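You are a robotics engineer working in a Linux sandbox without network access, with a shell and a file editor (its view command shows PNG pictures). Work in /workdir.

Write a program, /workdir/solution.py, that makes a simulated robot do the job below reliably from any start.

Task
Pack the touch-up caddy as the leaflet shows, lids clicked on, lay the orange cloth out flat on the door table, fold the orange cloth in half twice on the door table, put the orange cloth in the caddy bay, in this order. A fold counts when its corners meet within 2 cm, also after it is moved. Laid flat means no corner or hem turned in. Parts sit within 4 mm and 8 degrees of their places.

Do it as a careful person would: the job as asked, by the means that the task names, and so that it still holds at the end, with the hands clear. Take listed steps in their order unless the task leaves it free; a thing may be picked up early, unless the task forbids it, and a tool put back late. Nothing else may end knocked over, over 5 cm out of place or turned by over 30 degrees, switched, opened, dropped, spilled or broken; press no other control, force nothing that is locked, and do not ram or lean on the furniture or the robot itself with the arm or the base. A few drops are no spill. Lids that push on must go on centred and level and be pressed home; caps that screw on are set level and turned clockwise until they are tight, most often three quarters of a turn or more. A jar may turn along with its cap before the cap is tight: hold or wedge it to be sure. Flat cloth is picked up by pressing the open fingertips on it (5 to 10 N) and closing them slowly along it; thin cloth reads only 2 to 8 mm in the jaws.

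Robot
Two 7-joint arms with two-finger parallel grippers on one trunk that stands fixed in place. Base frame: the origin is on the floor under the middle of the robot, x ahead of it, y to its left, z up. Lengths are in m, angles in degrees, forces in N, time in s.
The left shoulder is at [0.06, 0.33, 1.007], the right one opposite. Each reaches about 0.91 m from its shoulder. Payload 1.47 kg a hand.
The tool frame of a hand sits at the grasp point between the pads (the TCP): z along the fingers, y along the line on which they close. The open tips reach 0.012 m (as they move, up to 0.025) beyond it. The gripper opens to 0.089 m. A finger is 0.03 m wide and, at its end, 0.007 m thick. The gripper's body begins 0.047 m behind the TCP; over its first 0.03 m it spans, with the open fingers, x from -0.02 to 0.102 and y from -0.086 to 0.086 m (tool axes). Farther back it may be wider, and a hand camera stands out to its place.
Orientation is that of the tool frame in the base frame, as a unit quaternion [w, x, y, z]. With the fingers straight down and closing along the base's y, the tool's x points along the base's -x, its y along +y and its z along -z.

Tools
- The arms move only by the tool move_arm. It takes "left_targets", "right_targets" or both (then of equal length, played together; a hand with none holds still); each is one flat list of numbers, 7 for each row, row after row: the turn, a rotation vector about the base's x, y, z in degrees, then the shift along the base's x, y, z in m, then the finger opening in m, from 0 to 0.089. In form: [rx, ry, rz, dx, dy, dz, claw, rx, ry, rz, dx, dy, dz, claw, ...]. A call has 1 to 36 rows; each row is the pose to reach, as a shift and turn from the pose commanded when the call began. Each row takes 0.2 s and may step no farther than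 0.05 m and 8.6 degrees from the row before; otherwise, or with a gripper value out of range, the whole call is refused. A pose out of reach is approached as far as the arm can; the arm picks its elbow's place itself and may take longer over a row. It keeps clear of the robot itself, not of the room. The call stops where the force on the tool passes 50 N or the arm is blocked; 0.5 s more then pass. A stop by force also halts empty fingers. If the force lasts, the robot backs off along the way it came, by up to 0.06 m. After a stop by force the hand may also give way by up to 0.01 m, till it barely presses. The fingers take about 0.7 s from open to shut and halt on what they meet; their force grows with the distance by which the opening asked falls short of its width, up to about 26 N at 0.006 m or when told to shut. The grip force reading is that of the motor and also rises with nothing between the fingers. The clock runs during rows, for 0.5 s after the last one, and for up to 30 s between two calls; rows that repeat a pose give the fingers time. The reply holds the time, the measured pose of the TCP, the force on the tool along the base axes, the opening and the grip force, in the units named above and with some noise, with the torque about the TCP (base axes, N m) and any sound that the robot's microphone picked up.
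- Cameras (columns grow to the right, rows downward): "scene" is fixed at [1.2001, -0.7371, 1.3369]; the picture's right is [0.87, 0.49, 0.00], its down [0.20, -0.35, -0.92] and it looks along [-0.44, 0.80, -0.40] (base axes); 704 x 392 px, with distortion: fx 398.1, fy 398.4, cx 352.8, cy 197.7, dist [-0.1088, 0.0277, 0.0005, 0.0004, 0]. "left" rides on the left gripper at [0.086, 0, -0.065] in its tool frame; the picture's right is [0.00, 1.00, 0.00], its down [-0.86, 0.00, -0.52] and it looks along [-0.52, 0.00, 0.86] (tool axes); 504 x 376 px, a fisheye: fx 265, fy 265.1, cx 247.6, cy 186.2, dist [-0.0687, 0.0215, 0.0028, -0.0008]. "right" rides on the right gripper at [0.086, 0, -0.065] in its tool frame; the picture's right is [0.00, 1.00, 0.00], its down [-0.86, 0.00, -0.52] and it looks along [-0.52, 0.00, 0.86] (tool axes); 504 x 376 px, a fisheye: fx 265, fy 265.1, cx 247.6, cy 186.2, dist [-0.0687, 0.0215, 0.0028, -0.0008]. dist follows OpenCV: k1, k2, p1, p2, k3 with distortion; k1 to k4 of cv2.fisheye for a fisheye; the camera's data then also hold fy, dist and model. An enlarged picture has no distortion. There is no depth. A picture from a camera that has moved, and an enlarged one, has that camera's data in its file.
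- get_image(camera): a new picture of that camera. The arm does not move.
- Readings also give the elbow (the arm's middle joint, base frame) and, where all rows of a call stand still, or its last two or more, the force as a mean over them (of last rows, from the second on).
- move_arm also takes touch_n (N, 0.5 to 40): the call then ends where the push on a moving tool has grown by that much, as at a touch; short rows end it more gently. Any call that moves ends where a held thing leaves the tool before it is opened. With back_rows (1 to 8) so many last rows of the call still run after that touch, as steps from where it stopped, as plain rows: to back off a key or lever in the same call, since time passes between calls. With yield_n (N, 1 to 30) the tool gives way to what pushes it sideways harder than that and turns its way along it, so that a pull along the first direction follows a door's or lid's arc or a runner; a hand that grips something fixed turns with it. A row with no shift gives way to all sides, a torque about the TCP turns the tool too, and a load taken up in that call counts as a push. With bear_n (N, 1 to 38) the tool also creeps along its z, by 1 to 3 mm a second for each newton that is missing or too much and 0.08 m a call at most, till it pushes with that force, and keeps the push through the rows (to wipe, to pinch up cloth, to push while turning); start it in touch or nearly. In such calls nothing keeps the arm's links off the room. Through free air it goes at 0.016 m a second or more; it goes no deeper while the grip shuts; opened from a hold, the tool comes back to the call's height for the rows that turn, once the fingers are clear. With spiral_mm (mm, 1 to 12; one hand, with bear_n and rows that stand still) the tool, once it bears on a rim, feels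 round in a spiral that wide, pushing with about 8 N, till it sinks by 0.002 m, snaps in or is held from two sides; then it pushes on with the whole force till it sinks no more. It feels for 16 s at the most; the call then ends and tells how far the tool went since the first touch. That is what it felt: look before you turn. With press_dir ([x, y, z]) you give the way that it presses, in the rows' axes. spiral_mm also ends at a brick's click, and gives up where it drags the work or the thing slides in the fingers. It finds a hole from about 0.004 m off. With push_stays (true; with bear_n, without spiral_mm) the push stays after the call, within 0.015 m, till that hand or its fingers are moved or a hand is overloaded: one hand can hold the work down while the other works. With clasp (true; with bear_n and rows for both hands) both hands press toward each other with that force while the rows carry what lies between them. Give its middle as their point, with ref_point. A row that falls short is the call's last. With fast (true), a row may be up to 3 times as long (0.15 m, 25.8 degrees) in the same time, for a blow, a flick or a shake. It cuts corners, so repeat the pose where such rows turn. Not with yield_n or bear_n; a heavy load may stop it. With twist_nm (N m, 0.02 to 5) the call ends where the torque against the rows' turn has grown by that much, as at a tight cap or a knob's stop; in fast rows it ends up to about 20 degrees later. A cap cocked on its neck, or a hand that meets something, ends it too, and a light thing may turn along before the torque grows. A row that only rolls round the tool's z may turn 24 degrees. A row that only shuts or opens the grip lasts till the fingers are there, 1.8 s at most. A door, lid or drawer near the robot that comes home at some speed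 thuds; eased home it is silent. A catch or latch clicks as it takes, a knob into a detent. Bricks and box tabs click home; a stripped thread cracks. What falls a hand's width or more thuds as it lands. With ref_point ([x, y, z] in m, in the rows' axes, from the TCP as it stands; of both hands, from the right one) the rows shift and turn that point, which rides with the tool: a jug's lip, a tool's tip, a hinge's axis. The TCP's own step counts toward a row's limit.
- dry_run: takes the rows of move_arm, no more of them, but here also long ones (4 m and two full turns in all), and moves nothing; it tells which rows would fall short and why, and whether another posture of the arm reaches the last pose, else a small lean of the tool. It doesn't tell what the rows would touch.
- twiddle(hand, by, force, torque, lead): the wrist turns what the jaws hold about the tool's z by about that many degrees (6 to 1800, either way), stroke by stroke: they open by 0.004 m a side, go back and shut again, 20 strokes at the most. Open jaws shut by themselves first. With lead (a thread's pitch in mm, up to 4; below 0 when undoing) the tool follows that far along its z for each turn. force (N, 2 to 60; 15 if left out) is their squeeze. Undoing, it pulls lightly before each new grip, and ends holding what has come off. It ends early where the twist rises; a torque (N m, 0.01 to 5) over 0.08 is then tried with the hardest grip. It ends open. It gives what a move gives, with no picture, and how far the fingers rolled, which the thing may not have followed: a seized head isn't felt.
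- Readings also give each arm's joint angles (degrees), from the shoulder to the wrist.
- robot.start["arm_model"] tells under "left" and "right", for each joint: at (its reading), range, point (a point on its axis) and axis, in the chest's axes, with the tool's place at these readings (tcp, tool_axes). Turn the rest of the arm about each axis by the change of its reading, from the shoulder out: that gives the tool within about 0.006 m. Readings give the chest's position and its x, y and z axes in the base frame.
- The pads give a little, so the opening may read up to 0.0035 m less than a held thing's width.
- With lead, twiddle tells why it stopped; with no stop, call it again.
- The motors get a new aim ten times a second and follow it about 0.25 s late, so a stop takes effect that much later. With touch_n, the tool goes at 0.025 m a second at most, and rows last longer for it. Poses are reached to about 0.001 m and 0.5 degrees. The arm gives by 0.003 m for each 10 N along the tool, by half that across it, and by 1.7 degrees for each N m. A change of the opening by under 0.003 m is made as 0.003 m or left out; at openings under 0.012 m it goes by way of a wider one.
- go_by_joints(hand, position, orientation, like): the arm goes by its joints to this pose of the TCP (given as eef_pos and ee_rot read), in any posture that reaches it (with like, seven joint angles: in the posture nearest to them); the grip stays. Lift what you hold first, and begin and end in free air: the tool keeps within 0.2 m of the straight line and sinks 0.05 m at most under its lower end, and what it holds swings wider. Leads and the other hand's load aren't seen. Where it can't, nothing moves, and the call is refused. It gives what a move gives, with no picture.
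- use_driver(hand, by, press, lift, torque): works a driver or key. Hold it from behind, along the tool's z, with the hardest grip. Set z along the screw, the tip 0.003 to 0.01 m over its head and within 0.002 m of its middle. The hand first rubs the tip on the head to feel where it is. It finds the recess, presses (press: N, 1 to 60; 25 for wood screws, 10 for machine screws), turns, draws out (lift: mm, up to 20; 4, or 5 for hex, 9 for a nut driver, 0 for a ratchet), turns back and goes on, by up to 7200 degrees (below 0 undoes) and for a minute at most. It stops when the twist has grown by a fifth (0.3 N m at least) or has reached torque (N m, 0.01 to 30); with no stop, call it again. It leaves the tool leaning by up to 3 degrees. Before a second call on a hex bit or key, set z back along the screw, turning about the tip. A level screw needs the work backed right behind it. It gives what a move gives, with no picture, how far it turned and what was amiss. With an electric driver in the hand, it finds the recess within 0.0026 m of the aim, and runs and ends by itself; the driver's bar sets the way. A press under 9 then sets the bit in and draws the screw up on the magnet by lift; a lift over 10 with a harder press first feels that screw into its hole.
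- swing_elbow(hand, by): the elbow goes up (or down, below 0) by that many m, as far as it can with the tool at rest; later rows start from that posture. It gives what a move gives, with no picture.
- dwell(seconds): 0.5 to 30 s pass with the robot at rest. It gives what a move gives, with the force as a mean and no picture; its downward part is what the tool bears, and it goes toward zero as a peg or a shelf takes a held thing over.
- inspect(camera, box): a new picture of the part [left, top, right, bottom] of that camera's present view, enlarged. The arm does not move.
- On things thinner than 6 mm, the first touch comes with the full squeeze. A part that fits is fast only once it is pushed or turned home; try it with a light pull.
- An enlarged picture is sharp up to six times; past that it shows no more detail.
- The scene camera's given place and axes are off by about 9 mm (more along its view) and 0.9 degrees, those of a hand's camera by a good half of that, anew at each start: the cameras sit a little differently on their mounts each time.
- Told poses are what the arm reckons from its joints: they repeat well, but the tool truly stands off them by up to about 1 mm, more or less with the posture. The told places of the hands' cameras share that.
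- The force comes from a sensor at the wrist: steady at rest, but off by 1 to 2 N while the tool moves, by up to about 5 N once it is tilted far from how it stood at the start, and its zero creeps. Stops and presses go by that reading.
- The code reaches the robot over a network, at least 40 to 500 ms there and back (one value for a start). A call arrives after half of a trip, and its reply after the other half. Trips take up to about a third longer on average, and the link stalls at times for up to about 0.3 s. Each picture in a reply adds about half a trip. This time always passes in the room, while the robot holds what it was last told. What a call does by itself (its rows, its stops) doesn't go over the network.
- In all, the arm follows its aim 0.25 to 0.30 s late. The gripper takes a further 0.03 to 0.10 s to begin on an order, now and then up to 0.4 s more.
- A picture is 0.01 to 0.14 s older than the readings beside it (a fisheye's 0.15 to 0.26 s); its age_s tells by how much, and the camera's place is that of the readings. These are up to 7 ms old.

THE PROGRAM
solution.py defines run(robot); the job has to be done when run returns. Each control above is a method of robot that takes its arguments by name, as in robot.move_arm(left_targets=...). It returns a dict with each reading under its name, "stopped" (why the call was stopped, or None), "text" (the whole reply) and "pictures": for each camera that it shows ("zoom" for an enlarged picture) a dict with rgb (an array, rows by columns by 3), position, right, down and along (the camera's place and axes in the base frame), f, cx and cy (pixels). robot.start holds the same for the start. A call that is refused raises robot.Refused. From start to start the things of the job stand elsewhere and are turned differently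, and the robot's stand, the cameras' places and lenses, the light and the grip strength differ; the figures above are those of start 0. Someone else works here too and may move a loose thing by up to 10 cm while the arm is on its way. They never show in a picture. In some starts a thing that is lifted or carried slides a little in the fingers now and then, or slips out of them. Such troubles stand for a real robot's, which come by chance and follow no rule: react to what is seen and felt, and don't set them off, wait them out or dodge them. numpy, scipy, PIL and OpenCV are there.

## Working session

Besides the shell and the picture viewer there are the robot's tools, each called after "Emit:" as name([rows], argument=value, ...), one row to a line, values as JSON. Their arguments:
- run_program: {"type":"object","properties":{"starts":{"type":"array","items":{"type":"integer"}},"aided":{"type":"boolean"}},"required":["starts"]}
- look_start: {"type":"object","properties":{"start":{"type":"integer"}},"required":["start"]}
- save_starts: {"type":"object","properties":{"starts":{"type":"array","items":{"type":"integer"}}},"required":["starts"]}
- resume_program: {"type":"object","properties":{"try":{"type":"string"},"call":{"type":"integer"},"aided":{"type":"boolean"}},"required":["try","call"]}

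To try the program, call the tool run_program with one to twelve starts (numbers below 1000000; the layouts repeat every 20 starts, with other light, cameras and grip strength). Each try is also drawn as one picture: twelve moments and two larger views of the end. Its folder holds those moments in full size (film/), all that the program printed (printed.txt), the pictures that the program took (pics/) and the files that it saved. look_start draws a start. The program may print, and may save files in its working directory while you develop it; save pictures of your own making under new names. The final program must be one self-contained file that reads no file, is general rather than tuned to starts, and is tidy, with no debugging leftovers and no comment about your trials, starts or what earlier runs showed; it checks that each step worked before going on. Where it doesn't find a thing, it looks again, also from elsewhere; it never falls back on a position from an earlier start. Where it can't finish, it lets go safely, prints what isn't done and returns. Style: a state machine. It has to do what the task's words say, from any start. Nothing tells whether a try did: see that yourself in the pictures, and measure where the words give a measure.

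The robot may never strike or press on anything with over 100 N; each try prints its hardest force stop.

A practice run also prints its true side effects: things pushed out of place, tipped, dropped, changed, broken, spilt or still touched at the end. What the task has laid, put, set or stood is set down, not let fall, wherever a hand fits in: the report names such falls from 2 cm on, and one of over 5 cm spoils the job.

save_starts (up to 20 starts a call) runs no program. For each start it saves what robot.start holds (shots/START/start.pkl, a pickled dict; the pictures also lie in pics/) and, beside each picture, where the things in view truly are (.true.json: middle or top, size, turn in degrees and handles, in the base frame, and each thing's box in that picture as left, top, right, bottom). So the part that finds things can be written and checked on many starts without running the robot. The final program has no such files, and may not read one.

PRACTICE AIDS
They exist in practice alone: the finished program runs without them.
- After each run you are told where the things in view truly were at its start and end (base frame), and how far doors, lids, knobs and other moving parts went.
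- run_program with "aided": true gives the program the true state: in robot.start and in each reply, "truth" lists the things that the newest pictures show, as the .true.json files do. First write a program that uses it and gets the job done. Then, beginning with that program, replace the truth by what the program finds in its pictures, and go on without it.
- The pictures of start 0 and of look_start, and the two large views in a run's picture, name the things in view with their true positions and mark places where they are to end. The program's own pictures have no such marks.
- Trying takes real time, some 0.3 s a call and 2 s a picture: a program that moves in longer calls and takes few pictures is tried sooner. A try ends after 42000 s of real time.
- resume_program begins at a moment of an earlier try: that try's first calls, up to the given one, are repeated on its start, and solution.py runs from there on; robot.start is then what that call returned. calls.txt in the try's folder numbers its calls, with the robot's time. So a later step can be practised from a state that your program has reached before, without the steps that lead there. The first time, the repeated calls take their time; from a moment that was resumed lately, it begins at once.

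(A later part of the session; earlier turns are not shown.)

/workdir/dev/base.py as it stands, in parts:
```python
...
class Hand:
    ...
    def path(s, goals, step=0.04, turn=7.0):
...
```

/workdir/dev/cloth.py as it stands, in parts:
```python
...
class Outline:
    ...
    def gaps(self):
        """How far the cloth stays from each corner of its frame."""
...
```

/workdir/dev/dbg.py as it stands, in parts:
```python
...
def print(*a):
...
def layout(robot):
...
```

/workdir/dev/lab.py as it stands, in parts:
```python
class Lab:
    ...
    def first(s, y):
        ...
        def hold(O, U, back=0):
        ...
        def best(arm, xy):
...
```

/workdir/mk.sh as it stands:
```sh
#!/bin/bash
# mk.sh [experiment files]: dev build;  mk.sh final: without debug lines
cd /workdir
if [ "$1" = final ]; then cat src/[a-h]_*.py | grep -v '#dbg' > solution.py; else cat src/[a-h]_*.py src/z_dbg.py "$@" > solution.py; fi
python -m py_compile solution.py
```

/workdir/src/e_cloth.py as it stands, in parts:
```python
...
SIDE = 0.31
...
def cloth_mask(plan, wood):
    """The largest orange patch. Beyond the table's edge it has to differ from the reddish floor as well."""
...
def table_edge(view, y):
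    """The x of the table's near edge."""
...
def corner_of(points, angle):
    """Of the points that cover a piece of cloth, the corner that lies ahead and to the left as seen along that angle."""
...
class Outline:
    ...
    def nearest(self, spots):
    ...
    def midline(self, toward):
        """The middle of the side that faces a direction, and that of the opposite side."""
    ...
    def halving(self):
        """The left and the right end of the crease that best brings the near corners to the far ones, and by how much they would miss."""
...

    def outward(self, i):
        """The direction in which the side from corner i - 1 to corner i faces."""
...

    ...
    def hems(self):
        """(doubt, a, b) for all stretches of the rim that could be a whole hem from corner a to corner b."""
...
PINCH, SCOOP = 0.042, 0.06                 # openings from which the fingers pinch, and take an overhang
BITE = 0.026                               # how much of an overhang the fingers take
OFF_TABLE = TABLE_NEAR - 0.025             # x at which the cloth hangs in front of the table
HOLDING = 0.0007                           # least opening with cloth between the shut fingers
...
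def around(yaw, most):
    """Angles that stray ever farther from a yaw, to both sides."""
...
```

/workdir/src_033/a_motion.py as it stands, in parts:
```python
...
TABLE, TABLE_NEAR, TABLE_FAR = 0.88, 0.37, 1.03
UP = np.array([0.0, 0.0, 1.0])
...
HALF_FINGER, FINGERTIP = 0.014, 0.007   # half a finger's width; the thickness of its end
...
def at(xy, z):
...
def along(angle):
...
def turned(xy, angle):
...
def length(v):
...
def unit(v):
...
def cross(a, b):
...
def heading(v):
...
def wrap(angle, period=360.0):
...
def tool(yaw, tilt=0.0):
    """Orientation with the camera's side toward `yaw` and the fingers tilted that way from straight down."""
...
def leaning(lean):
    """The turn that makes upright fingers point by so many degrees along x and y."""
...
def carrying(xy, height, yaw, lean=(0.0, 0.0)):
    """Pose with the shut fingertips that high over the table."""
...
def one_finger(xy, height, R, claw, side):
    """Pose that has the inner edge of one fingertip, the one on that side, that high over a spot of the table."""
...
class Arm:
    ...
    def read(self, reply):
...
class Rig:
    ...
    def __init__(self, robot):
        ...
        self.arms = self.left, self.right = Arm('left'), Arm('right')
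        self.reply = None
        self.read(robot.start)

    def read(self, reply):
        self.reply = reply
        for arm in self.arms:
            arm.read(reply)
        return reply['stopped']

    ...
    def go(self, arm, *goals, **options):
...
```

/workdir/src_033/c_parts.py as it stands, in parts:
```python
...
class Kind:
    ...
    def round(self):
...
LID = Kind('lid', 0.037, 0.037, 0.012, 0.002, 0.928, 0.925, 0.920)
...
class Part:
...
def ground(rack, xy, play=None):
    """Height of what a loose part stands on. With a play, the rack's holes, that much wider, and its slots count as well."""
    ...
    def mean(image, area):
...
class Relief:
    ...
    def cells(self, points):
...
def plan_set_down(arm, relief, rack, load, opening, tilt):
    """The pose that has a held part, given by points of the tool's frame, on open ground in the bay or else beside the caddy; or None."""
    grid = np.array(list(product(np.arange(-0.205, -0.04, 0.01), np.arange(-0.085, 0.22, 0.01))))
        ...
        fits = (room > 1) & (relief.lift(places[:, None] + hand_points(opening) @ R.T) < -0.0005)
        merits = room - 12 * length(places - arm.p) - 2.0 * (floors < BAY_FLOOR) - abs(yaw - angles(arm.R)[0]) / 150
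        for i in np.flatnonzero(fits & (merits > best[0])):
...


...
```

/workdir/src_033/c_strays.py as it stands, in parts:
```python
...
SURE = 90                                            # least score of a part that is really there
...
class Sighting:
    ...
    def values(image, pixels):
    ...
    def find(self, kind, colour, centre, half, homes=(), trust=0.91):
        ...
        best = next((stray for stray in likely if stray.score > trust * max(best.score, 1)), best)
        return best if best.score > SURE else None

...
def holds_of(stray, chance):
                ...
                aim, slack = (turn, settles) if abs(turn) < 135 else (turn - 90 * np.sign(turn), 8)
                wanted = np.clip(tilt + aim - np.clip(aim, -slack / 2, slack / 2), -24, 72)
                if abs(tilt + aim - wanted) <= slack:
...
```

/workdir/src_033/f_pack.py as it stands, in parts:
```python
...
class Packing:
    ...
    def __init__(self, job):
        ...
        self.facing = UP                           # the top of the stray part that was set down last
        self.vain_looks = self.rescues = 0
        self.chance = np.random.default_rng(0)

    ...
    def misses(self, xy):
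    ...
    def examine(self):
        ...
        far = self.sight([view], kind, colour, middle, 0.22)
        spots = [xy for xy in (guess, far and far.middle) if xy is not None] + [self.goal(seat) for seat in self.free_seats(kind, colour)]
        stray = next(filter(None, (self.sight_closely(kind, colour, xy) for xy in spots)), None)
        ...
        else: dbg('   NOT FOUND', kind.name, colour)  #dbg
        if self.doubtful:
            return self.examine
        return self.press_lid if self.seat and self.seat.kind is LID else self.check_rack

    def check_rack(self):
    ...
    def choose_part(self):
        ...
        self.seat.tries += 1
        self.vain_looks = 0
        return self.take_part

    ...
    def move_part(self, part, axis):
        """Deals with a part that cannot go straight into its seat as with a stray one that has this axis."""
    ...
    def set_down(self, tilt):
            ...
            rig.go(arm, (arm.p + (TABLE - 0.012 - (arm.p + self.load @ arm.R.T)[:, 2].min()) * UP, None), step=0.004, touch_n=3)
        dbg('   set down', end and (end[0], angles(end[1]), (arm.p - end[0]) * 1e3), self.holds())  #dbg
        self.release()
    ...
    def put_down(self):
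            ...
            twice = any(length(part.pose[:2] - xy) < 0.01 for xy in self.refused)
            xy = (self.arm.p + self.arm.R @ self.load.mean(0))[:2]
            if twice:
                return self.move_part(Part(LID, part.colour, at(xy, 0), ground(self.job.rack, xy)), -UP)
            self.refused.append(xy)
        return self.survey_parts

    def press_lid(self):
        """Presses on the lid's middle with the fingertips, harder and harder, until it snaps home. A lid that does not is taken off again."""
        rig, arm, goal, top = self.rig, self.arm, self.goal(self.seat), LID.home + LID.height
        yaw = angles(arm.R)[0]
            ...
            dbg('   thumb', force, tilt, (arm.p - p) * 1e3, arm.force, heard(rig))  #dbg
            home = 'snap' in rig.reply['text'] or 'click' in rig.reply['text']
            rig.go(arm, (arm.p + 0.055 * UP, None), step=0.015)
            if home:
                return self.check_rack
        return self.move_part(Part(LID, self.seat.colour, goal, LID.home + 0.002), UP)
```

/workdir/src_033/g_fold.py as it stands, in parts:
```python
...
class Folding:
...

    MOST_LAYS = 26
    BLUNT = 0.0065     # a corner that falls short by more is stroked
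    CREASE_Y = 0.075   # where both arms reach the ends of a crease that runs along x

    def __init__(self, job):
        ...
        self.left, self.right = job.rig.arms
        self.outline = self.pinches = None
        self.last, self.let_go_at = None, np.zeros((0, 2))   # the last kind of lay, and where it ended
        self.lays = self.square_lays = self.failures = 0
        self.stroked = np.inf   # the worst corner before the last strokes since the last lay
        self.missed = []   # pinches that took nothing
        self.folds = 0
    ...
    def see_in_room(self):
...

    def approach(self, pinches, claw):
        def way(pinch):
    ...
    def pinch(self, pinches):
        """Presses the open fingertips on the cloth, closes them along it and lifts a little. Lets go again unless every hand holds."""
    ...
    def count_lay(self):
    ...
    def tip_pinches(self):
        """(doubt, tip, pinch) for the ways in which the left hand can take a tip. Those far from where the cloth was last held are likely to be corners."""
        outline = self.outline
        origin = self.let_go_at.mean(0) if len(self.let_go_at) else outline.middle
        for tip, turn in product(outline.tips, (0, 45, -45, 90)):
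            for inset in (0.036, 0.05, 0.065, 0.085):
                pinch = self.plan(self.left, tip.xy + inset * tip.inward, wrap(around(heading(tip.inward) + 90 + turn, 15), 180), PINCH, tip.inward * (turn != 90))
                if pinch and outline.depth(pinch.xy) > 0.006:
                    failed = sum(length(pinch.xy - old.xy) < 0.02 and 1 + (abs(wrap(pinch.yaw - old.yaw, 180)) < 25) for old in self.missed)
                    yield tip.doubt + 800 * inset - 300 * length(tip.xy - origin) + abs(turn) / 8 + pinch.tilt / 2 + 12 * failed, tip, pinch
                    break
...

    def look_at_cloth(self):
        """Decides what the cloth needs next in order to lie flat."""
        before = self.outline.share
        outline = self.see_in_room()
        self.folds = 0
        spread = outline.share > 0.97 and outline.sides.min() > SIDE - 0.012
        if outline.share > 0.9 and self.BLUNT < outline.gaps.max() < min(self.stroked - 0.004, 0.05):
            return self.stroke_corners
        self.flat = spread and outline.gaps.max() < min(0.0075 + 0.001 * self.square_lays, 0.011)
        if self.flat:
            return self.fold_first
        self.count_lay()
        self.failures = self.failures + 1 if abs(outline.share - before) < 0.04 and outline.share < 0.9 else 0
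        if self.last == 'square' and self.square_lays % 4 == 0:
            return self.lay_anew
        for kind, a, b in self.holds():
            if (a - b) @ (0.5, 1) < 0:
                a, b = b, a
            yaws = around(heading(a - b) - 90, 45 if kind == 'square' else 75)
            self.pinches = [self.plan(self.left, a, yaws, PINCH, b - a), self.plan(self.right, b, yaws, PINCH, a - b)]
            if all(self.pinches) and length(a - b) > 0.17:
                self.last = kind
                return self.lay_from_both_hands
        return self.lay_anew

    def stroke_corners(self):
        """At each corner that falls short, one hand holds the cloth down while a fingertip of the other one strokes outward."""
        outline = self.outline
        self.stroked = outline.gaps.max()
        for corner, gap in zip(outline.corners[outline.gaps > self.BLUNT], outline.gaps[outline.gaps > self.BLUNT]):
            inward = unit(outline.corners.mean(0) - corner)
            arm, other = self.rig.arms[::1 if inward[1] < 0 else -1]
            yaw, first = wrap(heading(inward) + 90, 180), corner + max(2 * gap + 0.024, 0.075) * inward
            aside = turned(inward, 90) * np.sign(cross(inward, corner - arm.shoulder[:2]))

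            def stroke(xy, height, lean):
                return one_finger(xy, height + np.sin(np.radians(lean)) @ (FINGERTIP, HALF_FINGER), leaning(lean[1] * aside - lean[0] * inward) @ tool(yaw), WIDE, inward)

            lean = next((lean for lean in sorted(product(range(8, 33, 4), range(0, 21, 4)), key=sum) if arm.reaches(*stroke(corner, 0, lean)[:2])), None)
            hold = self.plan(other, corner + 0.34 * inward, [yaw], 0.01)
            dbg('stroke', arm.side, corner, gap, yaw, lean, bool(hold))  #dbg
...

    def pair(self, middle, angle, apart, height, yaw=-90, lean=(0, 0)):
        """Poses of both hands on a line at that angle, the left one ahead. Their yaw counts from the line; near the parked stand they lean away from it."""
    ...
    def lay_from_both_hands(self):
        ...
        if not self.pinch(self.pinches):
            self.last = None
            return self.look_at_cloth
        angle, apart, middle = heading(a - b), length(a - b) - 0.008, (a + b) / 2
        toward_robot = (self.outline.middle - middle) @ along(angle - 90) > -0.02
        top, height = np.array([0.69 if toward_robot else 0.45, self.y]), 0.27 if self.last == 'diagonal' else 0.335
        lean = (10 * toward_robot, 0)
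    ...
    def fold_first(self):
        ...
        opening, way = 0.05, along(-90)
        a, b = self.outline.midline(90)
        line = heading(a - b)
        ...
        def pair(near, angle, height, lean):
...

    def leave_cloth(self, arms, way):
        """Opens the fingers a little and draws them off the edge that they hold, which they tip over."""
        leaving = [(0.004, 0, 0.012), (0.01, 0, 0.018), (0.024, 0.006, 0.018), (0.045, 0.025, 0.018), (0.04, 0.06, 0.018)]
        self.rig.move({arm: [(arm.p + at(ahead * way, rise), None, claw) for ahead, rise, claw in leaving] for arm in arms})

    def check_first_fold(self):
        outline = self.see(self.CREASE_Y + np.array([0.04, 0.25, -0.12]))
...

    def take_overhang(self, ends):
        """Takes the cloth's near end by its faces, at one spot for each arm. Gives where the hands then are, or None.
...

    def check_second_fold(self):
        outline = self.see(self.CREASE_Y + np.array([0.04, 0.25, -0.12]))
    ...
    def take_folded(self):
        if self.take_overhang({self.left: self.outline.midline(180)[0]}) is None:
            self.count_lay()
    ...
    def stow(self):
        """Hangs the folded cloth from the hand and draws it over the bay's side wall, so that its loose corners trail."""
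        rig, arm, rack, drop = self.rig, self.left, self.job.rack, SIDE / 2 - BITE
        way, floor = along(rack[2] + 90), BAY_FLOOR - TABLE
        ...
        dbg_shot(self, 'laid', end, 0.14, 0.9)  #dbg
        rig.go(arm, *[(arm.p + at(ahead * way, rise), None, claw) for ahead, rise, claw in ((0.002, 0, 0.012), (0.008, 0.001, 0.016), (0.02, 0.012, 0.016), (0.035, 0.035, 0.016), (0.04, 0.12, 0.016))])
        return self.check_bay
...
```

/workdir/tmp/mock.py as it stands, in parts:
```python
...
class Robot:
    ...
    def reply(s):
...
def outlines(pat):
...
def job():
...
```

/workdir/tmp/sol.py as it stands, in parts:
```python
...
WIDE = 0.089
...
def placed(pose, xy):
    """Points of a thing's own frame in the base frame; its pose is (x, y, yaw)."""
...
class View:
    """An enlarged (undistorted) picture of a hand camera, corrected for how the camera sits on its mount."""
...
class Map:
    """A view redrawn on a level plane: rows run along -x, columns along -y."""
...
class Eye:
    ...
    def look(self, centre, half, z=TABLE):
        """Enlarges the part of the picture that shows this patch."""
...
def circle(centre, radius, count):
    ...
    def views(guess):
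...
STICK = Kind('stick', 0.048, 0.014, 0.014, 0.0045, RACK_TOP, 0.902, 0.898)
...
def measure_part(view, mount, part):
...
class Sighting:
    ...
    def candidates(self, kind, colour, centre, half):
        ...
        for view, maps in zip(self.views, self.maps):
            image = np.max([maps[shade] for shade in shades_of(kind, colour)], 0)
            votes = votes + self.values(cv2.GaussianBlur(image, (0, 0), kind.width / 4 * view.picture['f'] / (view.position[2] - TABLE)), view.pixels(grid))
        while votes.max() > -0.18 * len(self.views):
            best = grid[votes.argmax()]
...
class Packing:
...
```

```bash
cd /workdir; cat > tmp/ed.py <<'E'
def sub(f,a,b,n=1):
    s=open('/workdir/src/'+f).read(); assert s.count(a)==n,(f,a[:60],s.count(a)); open('/workdir/src/'+f,'w').write(s.replace(a,b))
def cut(f,a,b,new):
    s=open('/workdir/src/'+f).read(); i=s.index(a); j=s.index(b,i); open('/workdir/src/'+f,'w').write(s[:i]+new+s[j:])
E
python - <<'E'
import sys; sys.path.insert(0,'tmp')
from ed import *
g='g_fold.py'
sub(g,'''    MOST_LAYS = 26
    BLUNT = 0.0065     # a corner that falls short by more is stroked
''','''    MOST_LAYS = 36
''')
sub(g,'''        self.stroked = np.inf   # the worst corner before the last strokes since the last lay
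''','')
sub(g,'''        self.stroked = np.inf
''','')
sub(g,'''        """(doubt, tip, pinch) for the ways in which the left hand can take a tip. Those far from where the cloth was last held are likely to be corners."""''',
'''        """(doubt, tip, pinch) for the ways in which the left hand can take a tip. Those far from where the cloth was last held are likely to be corners.

        After a lay that gained nothing the pinch is set farther in, where it takes the top layer alone."""''')
sub(g,"for inset in (0.036, 0.05, 0.065, 0.085):","for inset in (0.036, 0.05, 0.065, 0.085)[2 * (self.failures % 2):]:")
cut(g,"    def look_at_cloth(self):","    def pair(self,",'''    def look_at_cloth(self):
        """Decides what the cloth needs next in order to lie flat."""
        before = self.outline.share
        outline = self.see_in_room()
        self.folds, self.flat = 0, outline.is_flat(min(0.001 * self.square_lays, 0.005))
        if self.flat:
            return self.fold_first
        self.count_lay()
        self.failures = self.failures + 1 if abs(outline.share - before) < 0.04 and outline.share < 0.9 else 0
        if self.failures % 6 == 5 or (self.last == 'square' and self.square_lays % 5 == 0):
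            return self.lay_anew
        for kind, a, b in self.holds():
            if (a - b) @ (0.5, 1) < 0:
                a, b = b, a
            yaws = around(heading(a - b) - 90, 45 if kind == 'square' else 75)
            self.pinches = [self.plan(self.left, a, yaws, PINCH, b - a), self.plan(self.right, b, yaws, PINCH, a - b)]
            if all(self.pinches) and length(a - b) > 0.16 and not all(map(self.misses, self.pinches)):
                self.last = kind
                return self.lay_from_both_hands
        return self.lay_anew

    def holds(self):
        """Pairs of spots for the two hands, the most promising first: the ends of a hem where one shows, else those of a diagonal.

        A lay from the far or the right side combs the other two corners; one from the right brings a bad far corner round to be combed."""
        outline, ends = self.outline, self.outline.ends()

        def at_hem(a, b):
            way = unit(b - a)
            return [a + 0.03 * way + 0.012 * turned(way, 90), b - 0.03 * way + 0.012 * turned(way, 90)]

        if outline.share > 0.7:
            corners = np.where(outline.gaps[:, None] < 0.02, outline.corners, outline.nearest(outline.corners))
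            far = max(range(4), key=lambda i: outline.outward(i)[0])
            turn_it = outline.gaps[[far - 1, far]].max() > max(outline.gaps[[far - 3, far - 2]].max(), 0.0075) or self.square_lays % 5 == 3
            flaws = outline.gaps + np.roll(outline.gaps, 1) + abs(outline.sides - SIDE) + np.roll([0, 0.02, 0.02, 0], far)
            for i in (far + np.array([-1, 0, 2] if turn_it else [0, -1, 2])) % 4 if outline.share > 0.93 else flaws.argsort():
                if max(outline.gaps[i - 1], outline.gaps[i]) < 0.05:
                    yield 'square', *at_hem(corners[i - 1], corners[i])
        doubled = self.last == 'diagonal' or (self.last == 'hem' and self.failures % 3 > 0)
        for doubt, *hem in sorted(outline.hems(), key=lambda hem: hem[0]):
            spots, apex = at_hem(*hem), abs(cross(hem - ends[0], ends[1] - ends[0])).argmax()
            if doubled and (outline.share < 0.51 or self.failures > 1) and self.chance.random() < 0.8:   # the layers' corners lie on each other
                spots[apex] = hem[apex] + self.chance.uniform(0.06, 0.08) * unit(outline.middle - hem[apex])
            if doubt < (7 if doubled else 2.2 * (self.last != 'hem')):
                dbg('hem', length(spots[apex] - hem[apex]))  #dbg
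                yield 'hem', *spots
        way = unit(ends[1] - ends[0])
        if length(ends[1] - ends[0]) > 0.335 and self.last != 'diagonal':
            yield 'diagonal', ends[0] + 0.03 * way, ends[1] - 0.03 * way

''')
sub(g,'''                    failed = sum(length(pinch.xy - old.xy) < 0.02 and 1 + (abs(wrap(pinch.yaw - old.yaw, 180)) < 25) for old in self.missed)
''','')
sub(g,"12 * failed,","12 * self.misses(pinch),")
sub(g,'''    def approach(self, pinches, claw):''','''    def misses(self, pinch):
        return sum(length(pinch.xy - old.xy) < 0.02 and 1 + (abs(wrap(pinch.yaw - old.yaw, 180)) < 25) for old in self.missed)

    def approach(self, pinches, claw):''')
sub(g,'''            self.last = None
            return self.look_at_cloth
        angle, apart, middle''','''            self.missed += self.pinches
            self.last = self.last if self.last != 'hem' else 'diagonal'
            return self.look_at_cloth
        angle, apart, middle''')
sub(g,'''            self.missed += self.pinches
            self.last = self.last if self.last != 'hem' else 'diagonal'
''','''            self.missed += self.pinches
''')
sub(g,'''                self.last = kind
                return self.lay_from_both_hands''','''                self.next = kind
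                return self.lay_from_both_hands''')
sub(g,'''        self.outline = self.pinches = None
''','''        self.outline = self.pinches = self.next = None   # the cloth as last seen; the pinches and the kind of the next lay
''')
sub(g,'''        angle, apart, middle = heading(a - b), length(a - b) - 0.008, (a + b) / 2
        toward_robot = (self.outline.middle - middle) @ along(angle - 90) > -0.02
''','''        self.last, self.missed = self.next, []
        angle, apart, middle = heading(a - b), length(a - b) - 0.008, (a + b) / 2
        toward_robot = (self.outline.middle - middle) @ along(angle - 90) > (-0.05 if self.last == 'diagonal' else -0.02)
''')
sub(g,"a, b = self.outline.midline(90)","a, b, _ = self.outline.halving()")
sub(g,'''        self.last, self.let_go_at = None, np.zeros((0, 2))
        return self.check_first_fold''','''        self.last, self.let_go_at = None, end[None]
        return self.check_first_fold''')
cut(g,"    def leave_cloth(","    def check_first_fold",'''    def leave_cloth(self, arms, way):
        """Opens the fingers a little at rest, then draws them off the edge that they hold."""
        leaving = [(0, 0, 0.012)] * 2 + [(0, 0.004, 0.02), (0.008, 0.004, 0.02), (0.024, 0.006, 0.02), (0.045, 0.025, 0.02), (0.04, 0.06, 0.02)]
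        self.rig.move({arm: [(arm.p + at(ahead * way, rise), None, claw) for ahead, rise, claw in leaving] for arm in arms})

''')
cut(g,"    def take_overhang(","    def check_second_fold",'''    def take_overhang(self, ends, bite):
        """Takes so much of the cloth's near end by its faces, at one spot for each arm. Gives where the fingertips then are, or None.

        One finger presses on the cloth and slides it over the table's edge, the other one closes on it from below."""
        y = np.mean([end[1] for end in ends.values()])
        edge = table_edge(self.eye.look((TABLE_NEAR, y), (0.03, 0.19)), y)
        near, far = self.outline.midline(180)
        angle, inside = heading(far - near), 0.017
        firsts = {arm: end + (bite - 0.004 + inside) * along(angle) for arm, end in ends.items()}
        dbg('edge', edge, list(ends.values()), angle)  #dbg

        def move(steps):
            def pose(arm, slid, back, height, lean, claw):
                R = leaning((lean, 0)) @ tool((90 if arm is self.left else -90) + (1 - slid) * angle)
                return one_finger(firsts[arm] + (slid * (edge + inside - firsts[arm][0]) - back) * along(0), height, R, claw, along(0))

            return self.rig.move({arm: [pose(arm, *step) for step in steps] for arm in ends})

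        if move([(0, 0, 0.12, 0, SCOOP), (0, 0, 0.035, 0, SCOOP)]):
            return None
        slide = [(0, 0.015), (0, 0.004), (0, -0.001)] + [(slid, -0.001) for slid in np.linspace(0, 1, 2 + int(abs(near[0] + bite - edge) / 0.008))]
        scoop = [(0, 0.001, lean, SCOOP) for lean in range(0, 36, 7)] + [(0, 0.001, 35, claw) for claw in np.linspace(SCOOP, 0.027, 5)]
        scoop += [(0.004, 0.005, 35, 0.0215), (0.007, 0.009, 35, 0.016), (0.008, 0.01, 35, 0.008)] + [(0.0085, 0.011, 35, 0)] * 3
        stopped = move([(slid, 0, height, 0, SCOOP) for slid, height in slide]); dbg_near(self, 'slid')  #dbg
        slide = []  #dbg
        stopped = move([(slid, 0, height, 0, SCOOP) for slid, height in slide] + [(1, *step) for step in scoop])
        dbg('scoop', stopped, [(arm.width, arm.force) for arm in ends])  #dbg
        dbg_near(self, 'scooped')  #dbg
        if stopped or min(arm.width for arm in ends) < 2 * HOLDING:
            move([(1, 0, 0.012, 35, SCOOP), (1, 0, 0.012, 0, SCOOP), (1, 0, 0.1, 0, SCOOP)])
            return None
        return np.array([(edge + inside / 2, first[1]) for first in firsts.values()])

    def find_corner(self, expected, angle):
        """The cloth's far left corner, seen from the hand that is on its way to it."""
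        plan = Map(self.eye.look(expected, 0.05), expected - 0.005, 0.045, TABLE + 0.003)
        points = plan.grid[cloth_mask(plan, self.job.wood) > 0]
        corner = corner_of(points, angle) if len(points) > 300 else expected
        dbg('corner', expected, corner, self.eye.truth and tru(self.eye.truth).get('orange cloth', {}).get('own_corners'))  #dbg
        dbg_save(np.pad(cv2.resize(cv2.circle(plan.rgb[..., ::-1].astype(np.uint8), tuple(plan.cells(corner).round().astype(int).tolist()), 1, (255, 0, 0)), None, fx=4, fy=4), ((35, 35), (70, 70), (0, 0))), 'corner')  #dbg
        return corner

    def fold_second(self):
        """Takes one end of the cloth by its corners, draws the cloth nearer, and swings that end over on to the other one."""
        near, far = self.outline.midline(180)
        angle, upper = heading(far - near), SIDE / 2 - BITE
        way, across = along(angle), along(angle + 90)
        ends = self.outline.nearest(near + np.outer((1, -1), (SIDE / 4 - HALF_FINGER - 0.002) * across))
        lanes = np.outer((ends - corner_of(self.outline.rim, angle + 90)) @ across, across)   # from the left corner to each hand
        spots = self.take_overhang(dict(zip(self.rig.arms, ends)), BITE)
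        if spots is None:
            self.count_lay()
            return self.check_first_fold

        def carry(origins, steps, **options):
            self.carry([{arm: carrying(xy + ahead * way, height, yaw + angle, lean * way) for arm, xy, yaw in zip(self.rig.arms, origins, (90, -90))}
                        for ahead, height, lean in steps], **options)

        def swing(rises, **options):
            steps = [(*(upper * along(rise) + (0, 0.004)), np.clip(rise - 90, -35, 15)) for rise in rises]
            carry(corner - SIDE / 2 * way + lanes, steps, **options)

        corner = (spots - lanes).mean(0) + (SIDE / 2 + 0.01) * way
        carry(spots, [(-0.025, 0.035, 30)], step=0.02)
        carry(corner - SIDE / 2 * way + lanes, [(-0.55 * upper, 0.92 * upper, 15)], step=0.02, still=2)
        dbg_shot(self, 'drawn', corner - (0.15, 0.08), 0.15, 0.93)  #dbg
        swing((105, 90), step=0.02, still=3)
        corner = self.find_corner(corner, angle)
        swing((75, 60, 45, 32, 22), step=0.018, still=3)
        corner = self.find_corner(corner, angle)
        swing((12, 4), step=0.01, still=1)
        dbg('folded', self.left.width, self.right.width)  #dbg
        dbg_shot(self, 'over', corner - (0, 0.08), 0.13, 0.9)  #dbg
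        self.leave_cloth(self.rig.arms, way)
        return self.check_second_fold

''')
sub(g,"self.take_overhang({self.left: self.outline.midline(180)[0]})","self.take_overhang({self.left: self.outline.midline(180)[0]}, FULL_BITE)")
sub(g,"self.job.rack, SIDE / 2 - BITE","self.job.rack, SIDE / 2 - FULL_BITE")
sub(g,"for ahead, rise, claw in ((0.002, 0, 0.012), (0.008, 0.001, 0.016),","for ahead, rise, claw in ((0, 0, 0.012), (0.002, 0, 0.012), (0.008, 0.001, 0.016),")
e='e_cloth.py'
sub(e,"BITE = 0.026                               # how much of an overhang the fingers take","BITE, FULL_BITE = 0.02, 0.026              # how much the fingers take of two loose layers, and of a crease")
sub(e,'''    def outward(self, i):''','''    def is_flat(self, slack):
        """Whether the cloth shows its whole face, with full corners, and is square enough to be folded."""
        tips = self.nearest(self.corners)
        whole = self.share > 0.98 and length(tips - np.roll(tips, 1, 0)).min() > SIDE - 0.011 - slack
        return whole and self.gaps.max() < 0.009 + slack / 2 and self.halving()[2] < 0.007 + slack

    def outward(self, i):''')
# ---- packing
a='a_motion.py'
sub(a,'''        self.reply = None
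''','''        self.reply, self.snaps = None, 0
''')
sub(a,'''        self.reply = reply
''','''        self.reply = reply
        self.snaps += 'snap' in reply['text'] or 'click' in reply['text']
''')
f='f_pack.py'
cut(f,'        """Presses on the lid','        rig, arm, goal, top','''        """Presses on the lid's middle with the fingertips, harder and harder, until it snaps home. A lid that stays high is taken off again."""
''')
sub(f,'''            home = 'snap' in rig.reply['text'] or 'click' in rig.reply['text']
            rig.go(arm, (arm.p + 0.055 * UP, None), step=0.015)
            if home:
                return self.check_rack
''','''            proud = arm.p[2] - p[2]
            rig.go(arm, (arm.p + 0.055 * UP, None), step=0.015)
            if rig.snaps > self.snaps:
                return self.check_rack
        if proud < 0.006:
            print('A lid is pressed down, but was not heard to snap.')
            return self.check_rack
''')
sub(f,'''        self.vain_looks = 0
        return self.take_part''','''        self.vain_looks, self.snaps = 0, self.rig.snaps
        return self.take_part''')
sub(f,'''        self.vain_looks = self.rescues = 0
''','''        self.let_go_at = None                      # where a part was last set down
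        self.vain_looks = self.rescues = self.snaps = 0
''')
sub(f,"spots = [xy for xy in (guess, far and far.middle) if xy is not None]","spots = [xy for xy in (self.let_go_at, guess, far and far.middle) if xy is not None]")
sub(f,'''        if self.doubtful:
            return self.examine
        return self.press_lid if''','''        if self.doubtful:
            return self.examine
        self.let_go_at = None
        return self.press_lid if''')
sub(f,'''        dbg('   set down',''','''        self.let_go_at = (arm.p + arm.R @ self.load.mean(0))[:2]
        dbg('   set down',''')
sub(f,'''            xy = (self.arm.p + self.arm.R @ self.load.mean(0))[:2]
            if twice:
                return self.move_part(Part(LID, part.colour, at(xy, 0), ground(self.job.rack, xy)), -UP)
            self.refused.append(xy)
''','''            if twice:
                return self.move_part(Part(LID, part.colour, at(self.let_go_at, 0), ground(self.job.rack, self.let_go_at)), -UP)
            self.refused.append(self.let_go_at)
''')
sub('c_parts.py','''        merits = room - 12 * length(places - arm.p) - 2.0''','''        merits = room - 12 * length(places - arm.p) - 18 * length(places - arm.shoulder) - 2.0''')
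sub('c_parts.py','''on open ground in the bay or else beside the caddy; or None."""''','''on open ground within easy reach, in the bay or else beside it; or None."""''')
sub('c_strays.py',"slack / 2), -24, 72)","slack / 2), -24, 72 if yaw < 60 else 42)")
E
./mk.sh; grep -n "let_go_at" src/f_pack.py; grep -n "ground(self.job.rack, self.let" src/f_pack.py
```

```text
28:        self.let_go_at = None                      # where a part was last set down
147:        spots = [xy for xy in (self.let_go_at, guess, far and far.middle) if xy is not None] + [self.goal(seat) for seat in self.free_seats(kind, colour)]
164:        self.let_go_at = None
319:        self.let_go_at = (arm.p + arm.R @ self.load.mean(0))[:2]
354:                return self.move_part(Part(LID, part.colour, at(self.let_go_at, 0), ground(self.job.rack, self.let_go_at)), -UP)
355:            self.refused.append(self.let_go_at)
354:                return self.move_part(Part(LID, part.colour, at(self.let_go_at, 0), ground(self.job.rack, self.let_go_at)), -UP)
```

```bash
cd /workdir; grep -h '^edge' runs/033_*/log.txt | cut -c1-12 | tr '\n' ' '; python - <<'E'
import json,glob
out=[]
for k in range(20):
    t=json.load(open(glob.glob(f'/workdir/shots/{k}/pics/*scene*.true.json')[0]))
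    t=t if isinstance(t,list) else t['things']
    d={x['name']:x for x in t}
    out.append(d['leaflet']['centre'][:2]+d['orange cloth']['centre'][:2])
print(); print(out)
open('/workdir/dev/lay.py','w').write('LAYOUTS = np.array(%r)\n'%out+'''def layout(robot):
    d = tru(robot.start['truth']); return int(length(LAYOUTS - (d['leaflet']['centre'][:2] + d['orange cloth']['centre'][:2])).argmin())
''')
E
cat > dev/x14.py <<'E'
import traceback, time
def run(robot):
    t0 = time.time(); job = Job(robot); state = dbg_begin(job, job.get_ready); P, F = job.packing, job.folding; errors = 0; real = None; stowed = 0
    k = layout(robot); pack = k in PACK; flip = pack and FLIP; dbg('layout', k, pack); variant(k)
    while state:
        try:
            dbg_state(job, state); name = state.__name__; minutes = (time.time() - t0) / 60
            if name == 'choose_part' and not pack: state = job.standing.note_place; continue
            if name == 'choose_part' and flip and all(s.filled for s in P.seats if s.kind in (STICK, JAR)):
                flip = False; lid = min((p for p in P.loose if p.kind is LID), key=lambda p: p.pose[1]); P.loose.remove(lid); dbg('FLIP', round(minutes))
                lid.pose = measure_part(P.look_down(lid.pose, 0.05, lid.top), job.eye.mount, lid); state = P.move_part(lid, -UP); continue
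            if name == 'note_place': dbg('PACKED', job.undone()[:-3], round(minutes))
            if minutes > PACK_CAP and name in ('take_part', 'choose_part'): dbg('PACK CAP'); state = job.standing.note_place; continue
            if name in ('lay_anew', 'lay_from_both_hands') and minutes > CAP: break
            if name == 'take_folded' and stowed and minutes < CAP - 25: dbg('AGAIN'); F.lays = F.square_lays = 0; state = F.look_at_cloth; continue
            if name == 'stow' and not all(s.filled for s in P.seats): real, job.rack = job.rack, np.array([0.68, F.y + 0.16, 0.0])
            if name in ('look_at_cloth', 'bring_back') and real is not None:
                job.rack, real = real, None
                if name == 'bring_back':
                    dbg('DONE', round(minutes)); stowed += 1
                    if minutes > CAP - 25: break
                    F.lays = F.square_lays = 0; F.let_go_at = np.array([[0.55, F.y]]); state = F.look_at_cloth; continue
            state = state()
        except Exception as e:
            dbg('ERROR', traceback.format_exc()[-700:]); errors += 1
            if errors > 4: break
            if state.__self__ is P:
                if job.wood is None: break
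                P.opening = P.opening or 0.05; job.rig.go(job.rig.left, (None, None, min(job.rig.left.width + 0.012, WIDE)), (job.rig.left.p + 0.04 * UP, None))
                state = P.survey_parts if errors < 3 and not isinstance(e, Trouble) else job.standing.note_place
            elif isinstance(e, Trouble): break
            else: state = F.look_at_cloth
    dbg('UNDONE', job.undone()[-4:], job.rig.reply['time_s'], round((time.time() - t0) / 60))
E
cat > dev/p.py <<'E'
PACK = (1, 8, 13, 15); FLIP = True; PACK_CAP = 80; CAP = 115
def variant(k): pass
E
./mk.sh; cp solution.py tmp/sol.py; cat > tmp/mk2.py <<'E'
from mock import *
log=[]; sol.dbg=lambda *a:log.append(a); sol.dbg_move=sol.dbg_near=sol.dbg_shot=sol.dbg_save=lambda *a:None; sol.table_edge=lambda *a:.37; n=Counter()
for k,d in enumerate(outlines(sys.argv[1])):
    o=d['o']; j=job(); F=j.folding; F.outline=o; F.see=lambda *a:o; F.last=d['last']; F.eye.look=lambda *a:None; F.find_corner=lambda c,a:c; F.failures=k%3
    st=F.look_at_cloth(); n[st.__name__,F.next]+=1; st()
    if .5<o.share<.54 and o.gaps.max()<.011: print(d['id'],F.fold_second().__name__,F.left.p,F.right.p); F.take_folded(); F.stow()
print(n)
E
cd tmp; time python mk2.py '033_start11[3469]'
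```

```text
edge 0.373 [ edge 0.373 [ edge 0.373 [ edge 0.373 [ edge 0.373 [ edge 0.373 [ edge 0.373 [ 
[[0.491, 0.071, 0.712, 0.401], [0.534, 0.081, 0.627, 0.358], [0.51, 0.027, 0.69, 0.305], [0.47, 0.07, 0.733, 0.427], [0.508, 0.084, 0.735, 0.378], [0.492, 0.083, 0.67, 0.346], [0.498, 0.08, 0.634, 0.336], [0.487, 0.085, 0.669, 0.398], [0.488, 0.073, 0.641, 0.341], [0.537, -0.015, 0.695, 0.285], [0.485, 0.072, 0.749, 0.396], [0.538, -0.017, 0.691, 0.309], [0.543, 0.023, 0.669, 0.29], [0.485, 0.074, 0.705, 0.364], [0.547, 0.077, 0.73, 0.419], [0.478, 0.086, 0.618, 0.329], [0.51, 0.081, 0.604, 0.365], [0.47, 0.07, 0.726, 0.369], [0.502, 0.077, 0.625, 0.361], [0.517, 0.083, 0.726, 0.36]]
033_start113/13 check_second_fold [0.578 0.224 0.974] [0.57  0.095 0.976]
033_start114/8 check_second_fold [0.577 0.228 0.974] [0.57  0.098 0.976]
033_start116/13 check_second_fold [0.578 0.226 0.974] [0.57  0.097 0.976]
033_start119/7 check_second_fold [0.578 0.227 0.974] [0.57  0.097 0.976]
Counter({('lay_anew', None): 36, ('lay_from_both_hands', 'hem'): 13, ('lay_from_both_hands', 'square'): 6, ('lay_from_both_hands', 'diagonal'): 5, ('fold_first', None): 3})
real	0m9.772s
user	0m9.582s
sys	0m0.207s
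```

```bash
cd /workdir/tmp; grep -n inspect ../runs/033_start115/calls.txt | awk '$2>470 && $2<500' | head -3; cat vw.py | head -30; cat ../runs/033_start115/pics/007_zoom.json | head -c 700
```

```text
286:286 479.0 s inspect
288:288 483.4 s inspect
290:290 485.5 s inspect
import sys,glob,pickle,time; sys.path.insert(0,'/workdir/tmp')
from sol import *
import sol
sol.dbg=lambda *a:None
KINDS={k.name:k for k in (STICK,JAR,LID,MARKER)}
class K:
    def __init__(s,k,c,cl): s.kind,s.colour,s.cl=KINDS[k],c,cl
    def cloud(s): return s.cl
def name_of(k,c): return {'lid':'jar lid','marker':'stain marker','jar':c+' touch-up jar','stick':c+' wax stick'}[k]
def load(run='032'):
    out=[]
    for f in sorted(glob.glob('/workdir/runs/%s_*/views.pkl'%run)):
        fh=open(f,'rb'); i=0
        while True:
            try: d=pickle.load(fh)
            except EOFError: break
            d['id']='%s/%d'%(f.split('start')[1][:3],i); i+=1
            ts=[t for t in d['things'] or [] if t['name']==name_of(d['kind'],d['colour'])]
            d['t']=min(ts,key=lambda t:length(np.array(t['centre'][:2])-d['xy'][:2]),default=None)
            d['there']=d['t'] is not None and abs(np.array(d['t']['centre'][:2])-d['xy'][:2]).max()<.03
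            out.append(d)
    return out
def views(d): return [View(p,d['mount']) for p in d['pics']]
def known(d): return [K(*k) for k in d['known']]
def homes(d):
    k=KINDS[d['kind']]; r=d['rack']; cols={'white':[-.07],'sage':[0],'walnut':[.07],'black':[-.07,0,.07]}[d['colour']]
    sp=[(0,MARKER_Y)] if k is MARKER else [(SLOT_X*(k is STICK),y) for y in cols]
    return [np.r_[at(placed(r,s),k.home+k.height/2+.002*(k is LID)),UP if k.round else at(along(r[2]+90),0)] for s in sp]
def sheet(ds,w=330,f='/workdir/tmp/z.png'):
    rows=[]
{"position": [0.5502, 0.6006, 1.3304], "right": [0.0073, -1.0, -0.0013], "down": [-0.9983, -0.0074, 0.0568], "along": [-0.0568, 0.0008, -0.9984], "f": 297.9, "cx": 250.9, "cy": 335.1, "age_s": 0.198}
```

```bash
cd /workdir/tmp; cat > rim.py <<'E'
from vw import *
import json
ds=[d for d in load('033') if d['id'].startswith('115')]; d=ds[-1]
R='/workdir/runs/033_start115/pics/'
def pic(n):
    p={k:np.array(v) if isinstance(v,list) else v for k,v in json.load(open(R+'%03d_zoom.json'%n)).items()}; p['rgb']=cv2.imread(R+'%03d_zoom.png'%n)[...,::-1]; return p
d=[x for x in ds if x['kind']=='lid'][3]
v=View(pic(286),d['mount']); S=Sighting([v],d['wood'],d['rack'],known(d)); mid=placed(d['rack'],(-.09,.02))
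from itertools import islice
print([c.round(3).tolist() for c in islice(S.candidates(LID,'black',mid,.22),12)])
print(S.find(LID,'black',mid,.22), S.find(LID,'black',np.array([.52,.715]),.03))
m=(S.maps[0]['black'][:-1,:-1,None]+.5)*255*np.ones(3)
cv2.imwrite('z.png',np.hstack([v.picture['rgb'][...,::-1],m.astype(np.uint8)]))
E
python rim.py
```

```text
Traceback (most recent call last):
  File "/workdir/tmp/rim.py", line 8, in <module>
    v=View(pic(286),d['mount']); S=Sighting([v],d['wood'],d['rack'],known(d)); mid=placed(d['rack'],(-.09,.02))
           ~~~^^^^^
  File "/workdir/tmp/rim.py", line 6, in pic
    p={k:np.array(v) if isinstance(v,list) else v for k,v in json.load(open(R+'%03d_zoom.json'%n)).items()}; p['rgb']=cv2.imread(R+'%03d_zoom.png'%n)[...,::-1]; return p
                                                                       ~~~~^^^^^^^^^^^^^^^^^^^^^^
FileNotFoundError: [Errno 2] No such file or directory: '/workdir/runs/033_start115/pics/286_zoom.json'
```

View /workdir/tmp/z.png

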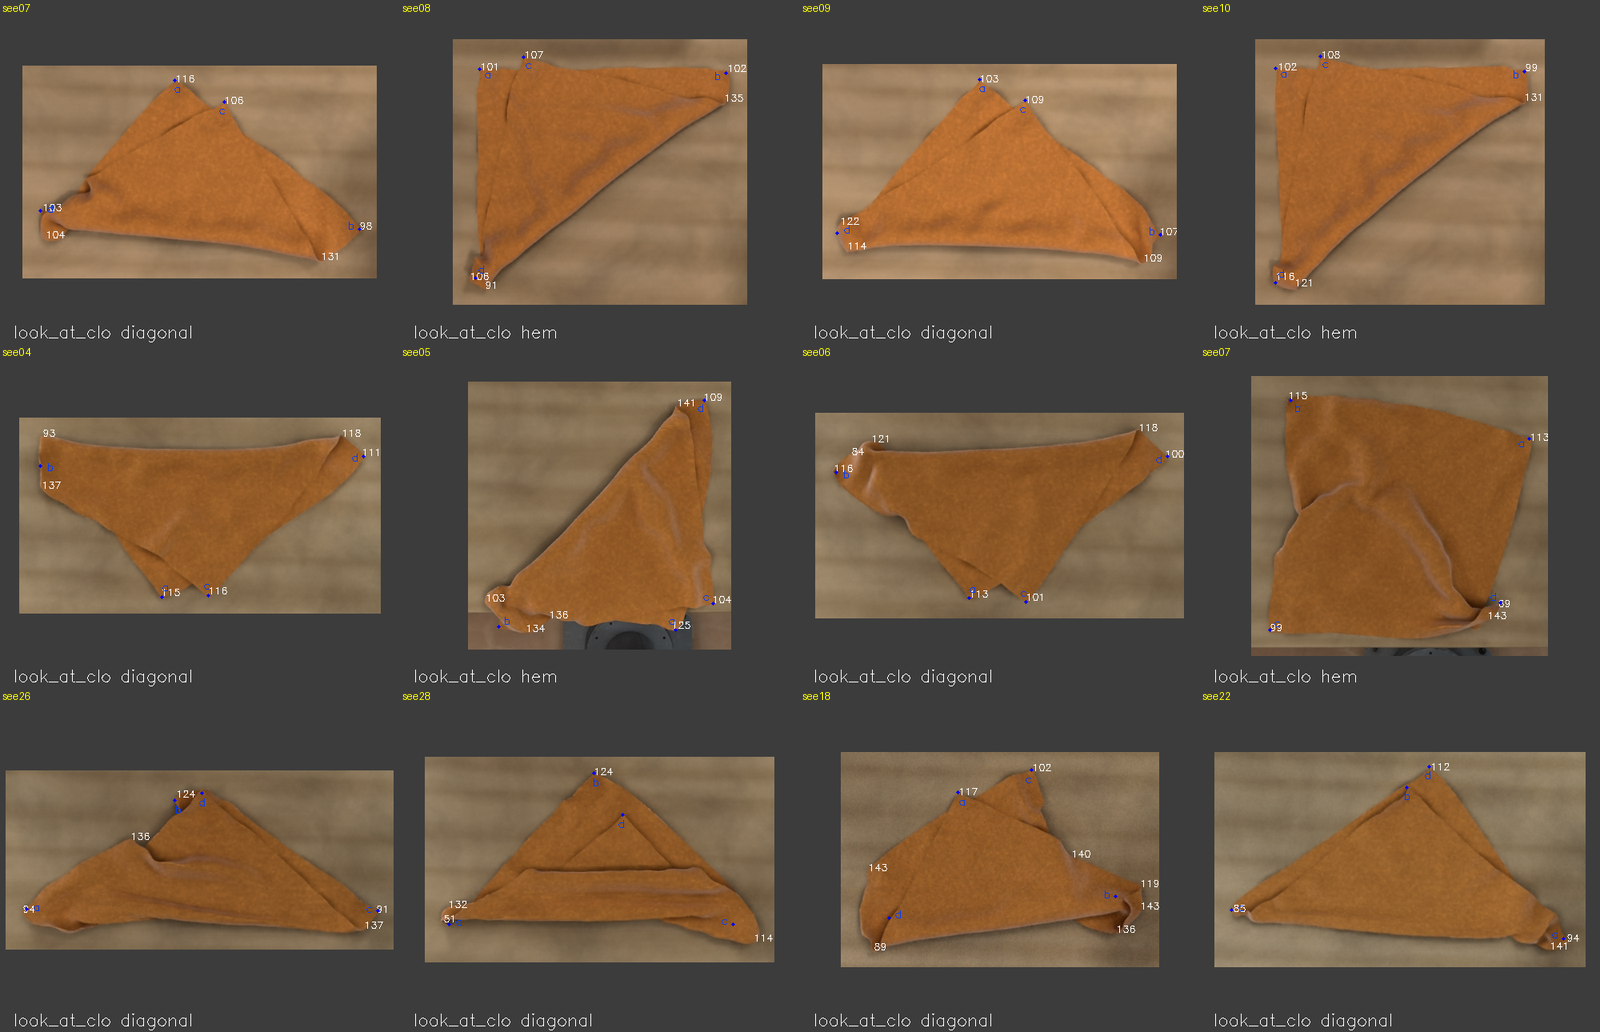

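```bash
cd /workdir/tmp; ls ../runs/033_start115/pics | grep png | tr '\n' ' ' | sed 's/_zoom.png//g' | cut -c1-700; sed -n 280,292p ../runs/033_start115/calls.txt
```

```text
000_left.png 000_right.png 000_scene.png 007 009 012 014 017 019 022 024 036 037 039 051 052 054 066 067 069 079 082 084 086 089 091 112 113 115 126 127 129 140 141 143 157 158 160 169 172 174 176 178 180 188 190 193 195 197 199 207 209 211 214 216 218 264 266 269 271 273 275 327 329 332 334 336 338 340 342 344 346 348 351 363 364 367 370 372 374 376 378 380 382 384 386 388 391 393 395 397 399 401 403 405 407 409 412 414 416 418 420 422 424 426 428 430 433 435 437 439 441 443 445 447 449 451 460 462 464 466 468 470 472 474 476 478 481 489 491 493 495 497 499 501 504 506 508 510 512 514 516 518 520 522 524 526 528 530 533 536 538 539 547 548 550 559 562 564 565 573 577 578 586 587 597 598 606
280 464.7 s move_arm
281 466.4 s move_arm
282 472.5 s move_arm
283 474.6 s move_arm
284 476.2 s move_arm
285 478.8 s move_arm
286 479.0 s inspect
287 483.1 s move_arm
288 483.4 s inspect
289 485.3 s move_arm
290 485.5 s inspect
291 487.2 s move_arm
292 487.4 s inspect
```

```bash
cd /workdir/tmp; sed -i 's/pic(286)/pic(327)/' rim.py; python rim.py
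```

```text
[[0.66, 0.68, 0.92], [0.685, 0.68, 0.89], [0.595, 0.75, 0.92], [0.68, 0.61, 0.92], [0.68, 0.75, 0.92], [0.7, 0.6, 0.89], [0.635, 0.685, 0.95], [0.7, 0.76, 0.89], [0.67, 0.63, 0.95], [0.515, 0.715, 0.89], [0.655, 0.745, 0.95], [0.65, 0.615, 0.95]]
None Stray(kind=Kind(name='lid', length=0.037, width=0.037, height=0.012, grip=0.002, mouth=0.928, entered=0.925, home=0.92), colour='black', middle=array([0.516, 0.714, 0.903]), axis=array([-0.998,  0.027,  0.06 ]), score=np.float64(108.52946311021807))
```

View /workdir/tmp/z.png

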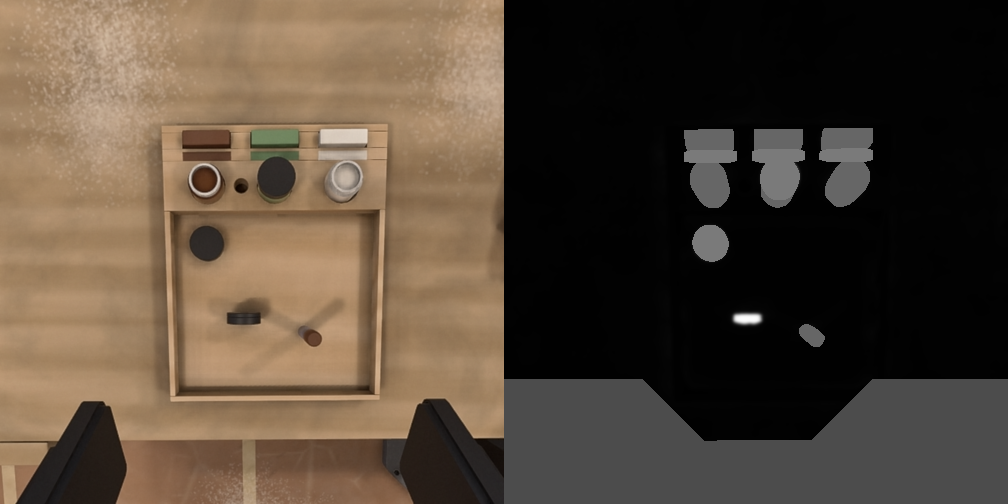

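```bash
cd /workdir; python - <<'E'
import sys; sys.path.insert(0,'tmp')
from ed import *
sub('c_strays.py',"image = np.max([maps[shade] for shade in shades_of(kind, colour)], 0)","image = np.max([maps[shade] for shade in shades_of(kind, colour)], 0).clip(0)")
sub('c_strays.py',"while votes.max() > -0.18 * len(self.views):","while votes.max() > 0.04 * len(self.views):")
E
./mk.sh; cp solution.py tmp/sol.py; cd tmp; python rim.py; cat > v4.py <<'E'
from vw import *
from multiprocessing import Pool
D=load('033')+load('032')
def f(i):
    d=D[i]; s=Sighting(views(d),d['wood'],d['rack'],known(d)).find(KINDS[d['kind']],d['colour'],d['xy'],.03,homes(d))
    return d['id'],d['kind'],d['there'],s and (round(s.score),round(1e3*length(s.middle-d['t']['centre'])) if d['t'] else -1)
with Pool(2) as p: r=p.map(f,range(len(D)))
print(len(r),'bad:',[x for x in r if x[2]!=bool(x[3]) or (x[3] and x[3][1]>4)]); print('ok',sum(x[2] and bool(x[3]) for x in r))
E
time python v4.py
```

```text
[[0.515, 0.715, 0.89]]
Stray(kind=Kind(name='lid', length=0.037, width=0.037, height=0.012, grip=0.002, mouth=0.928, entered=0.925, home=0.92), colour='black', middle=array([0.516, 0.715, 0.903]), axis=array([-0.997,  0.042,  0.065]), score=np.float64(102.30281848411184)) Stray(kind=Kind(name='lid', length=0.037, width=0.037, height=0.012, grip=0.002, mouth=0.928, entered=0.925, home=0.92), colour='black', middle=array([0.516, 0.715, 0.903]), axis=array([-0.997,  0.026,  0.076]), score=np.float64(107.17692234213513))
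213 bad: [('113/10', 'lid', np.True_, (146, 12)), ('115/25', 'lid', np.False_, (136, 1)), ('100/2', 'lid', np.True_, (803, 10)), ('104/10', 'stick', np.False_, (761, 361)), ('106/10', 'lid', np.True_, (737, 36)), ('110/6', 'jar', np.False_, (305, 2)), ('110/11', 'jar', np.False_, (276, 4))]
ok 177
real	2m46.827s
user	5m6.217s
sys	0m18.883s
```

```bash
cd /workdir; python - <<'E'
import sys; sys.path.insert(0,'tmp')
from ed import *
sub('c_strays.py',"return best if best.score > SURE else None","return best if best.score > SURE * min(len(self.views) / 2, 1) else None")
E
./mk.sh dev/lay.py dev/x14.py dev/p.py
```

```text
(no output)
```

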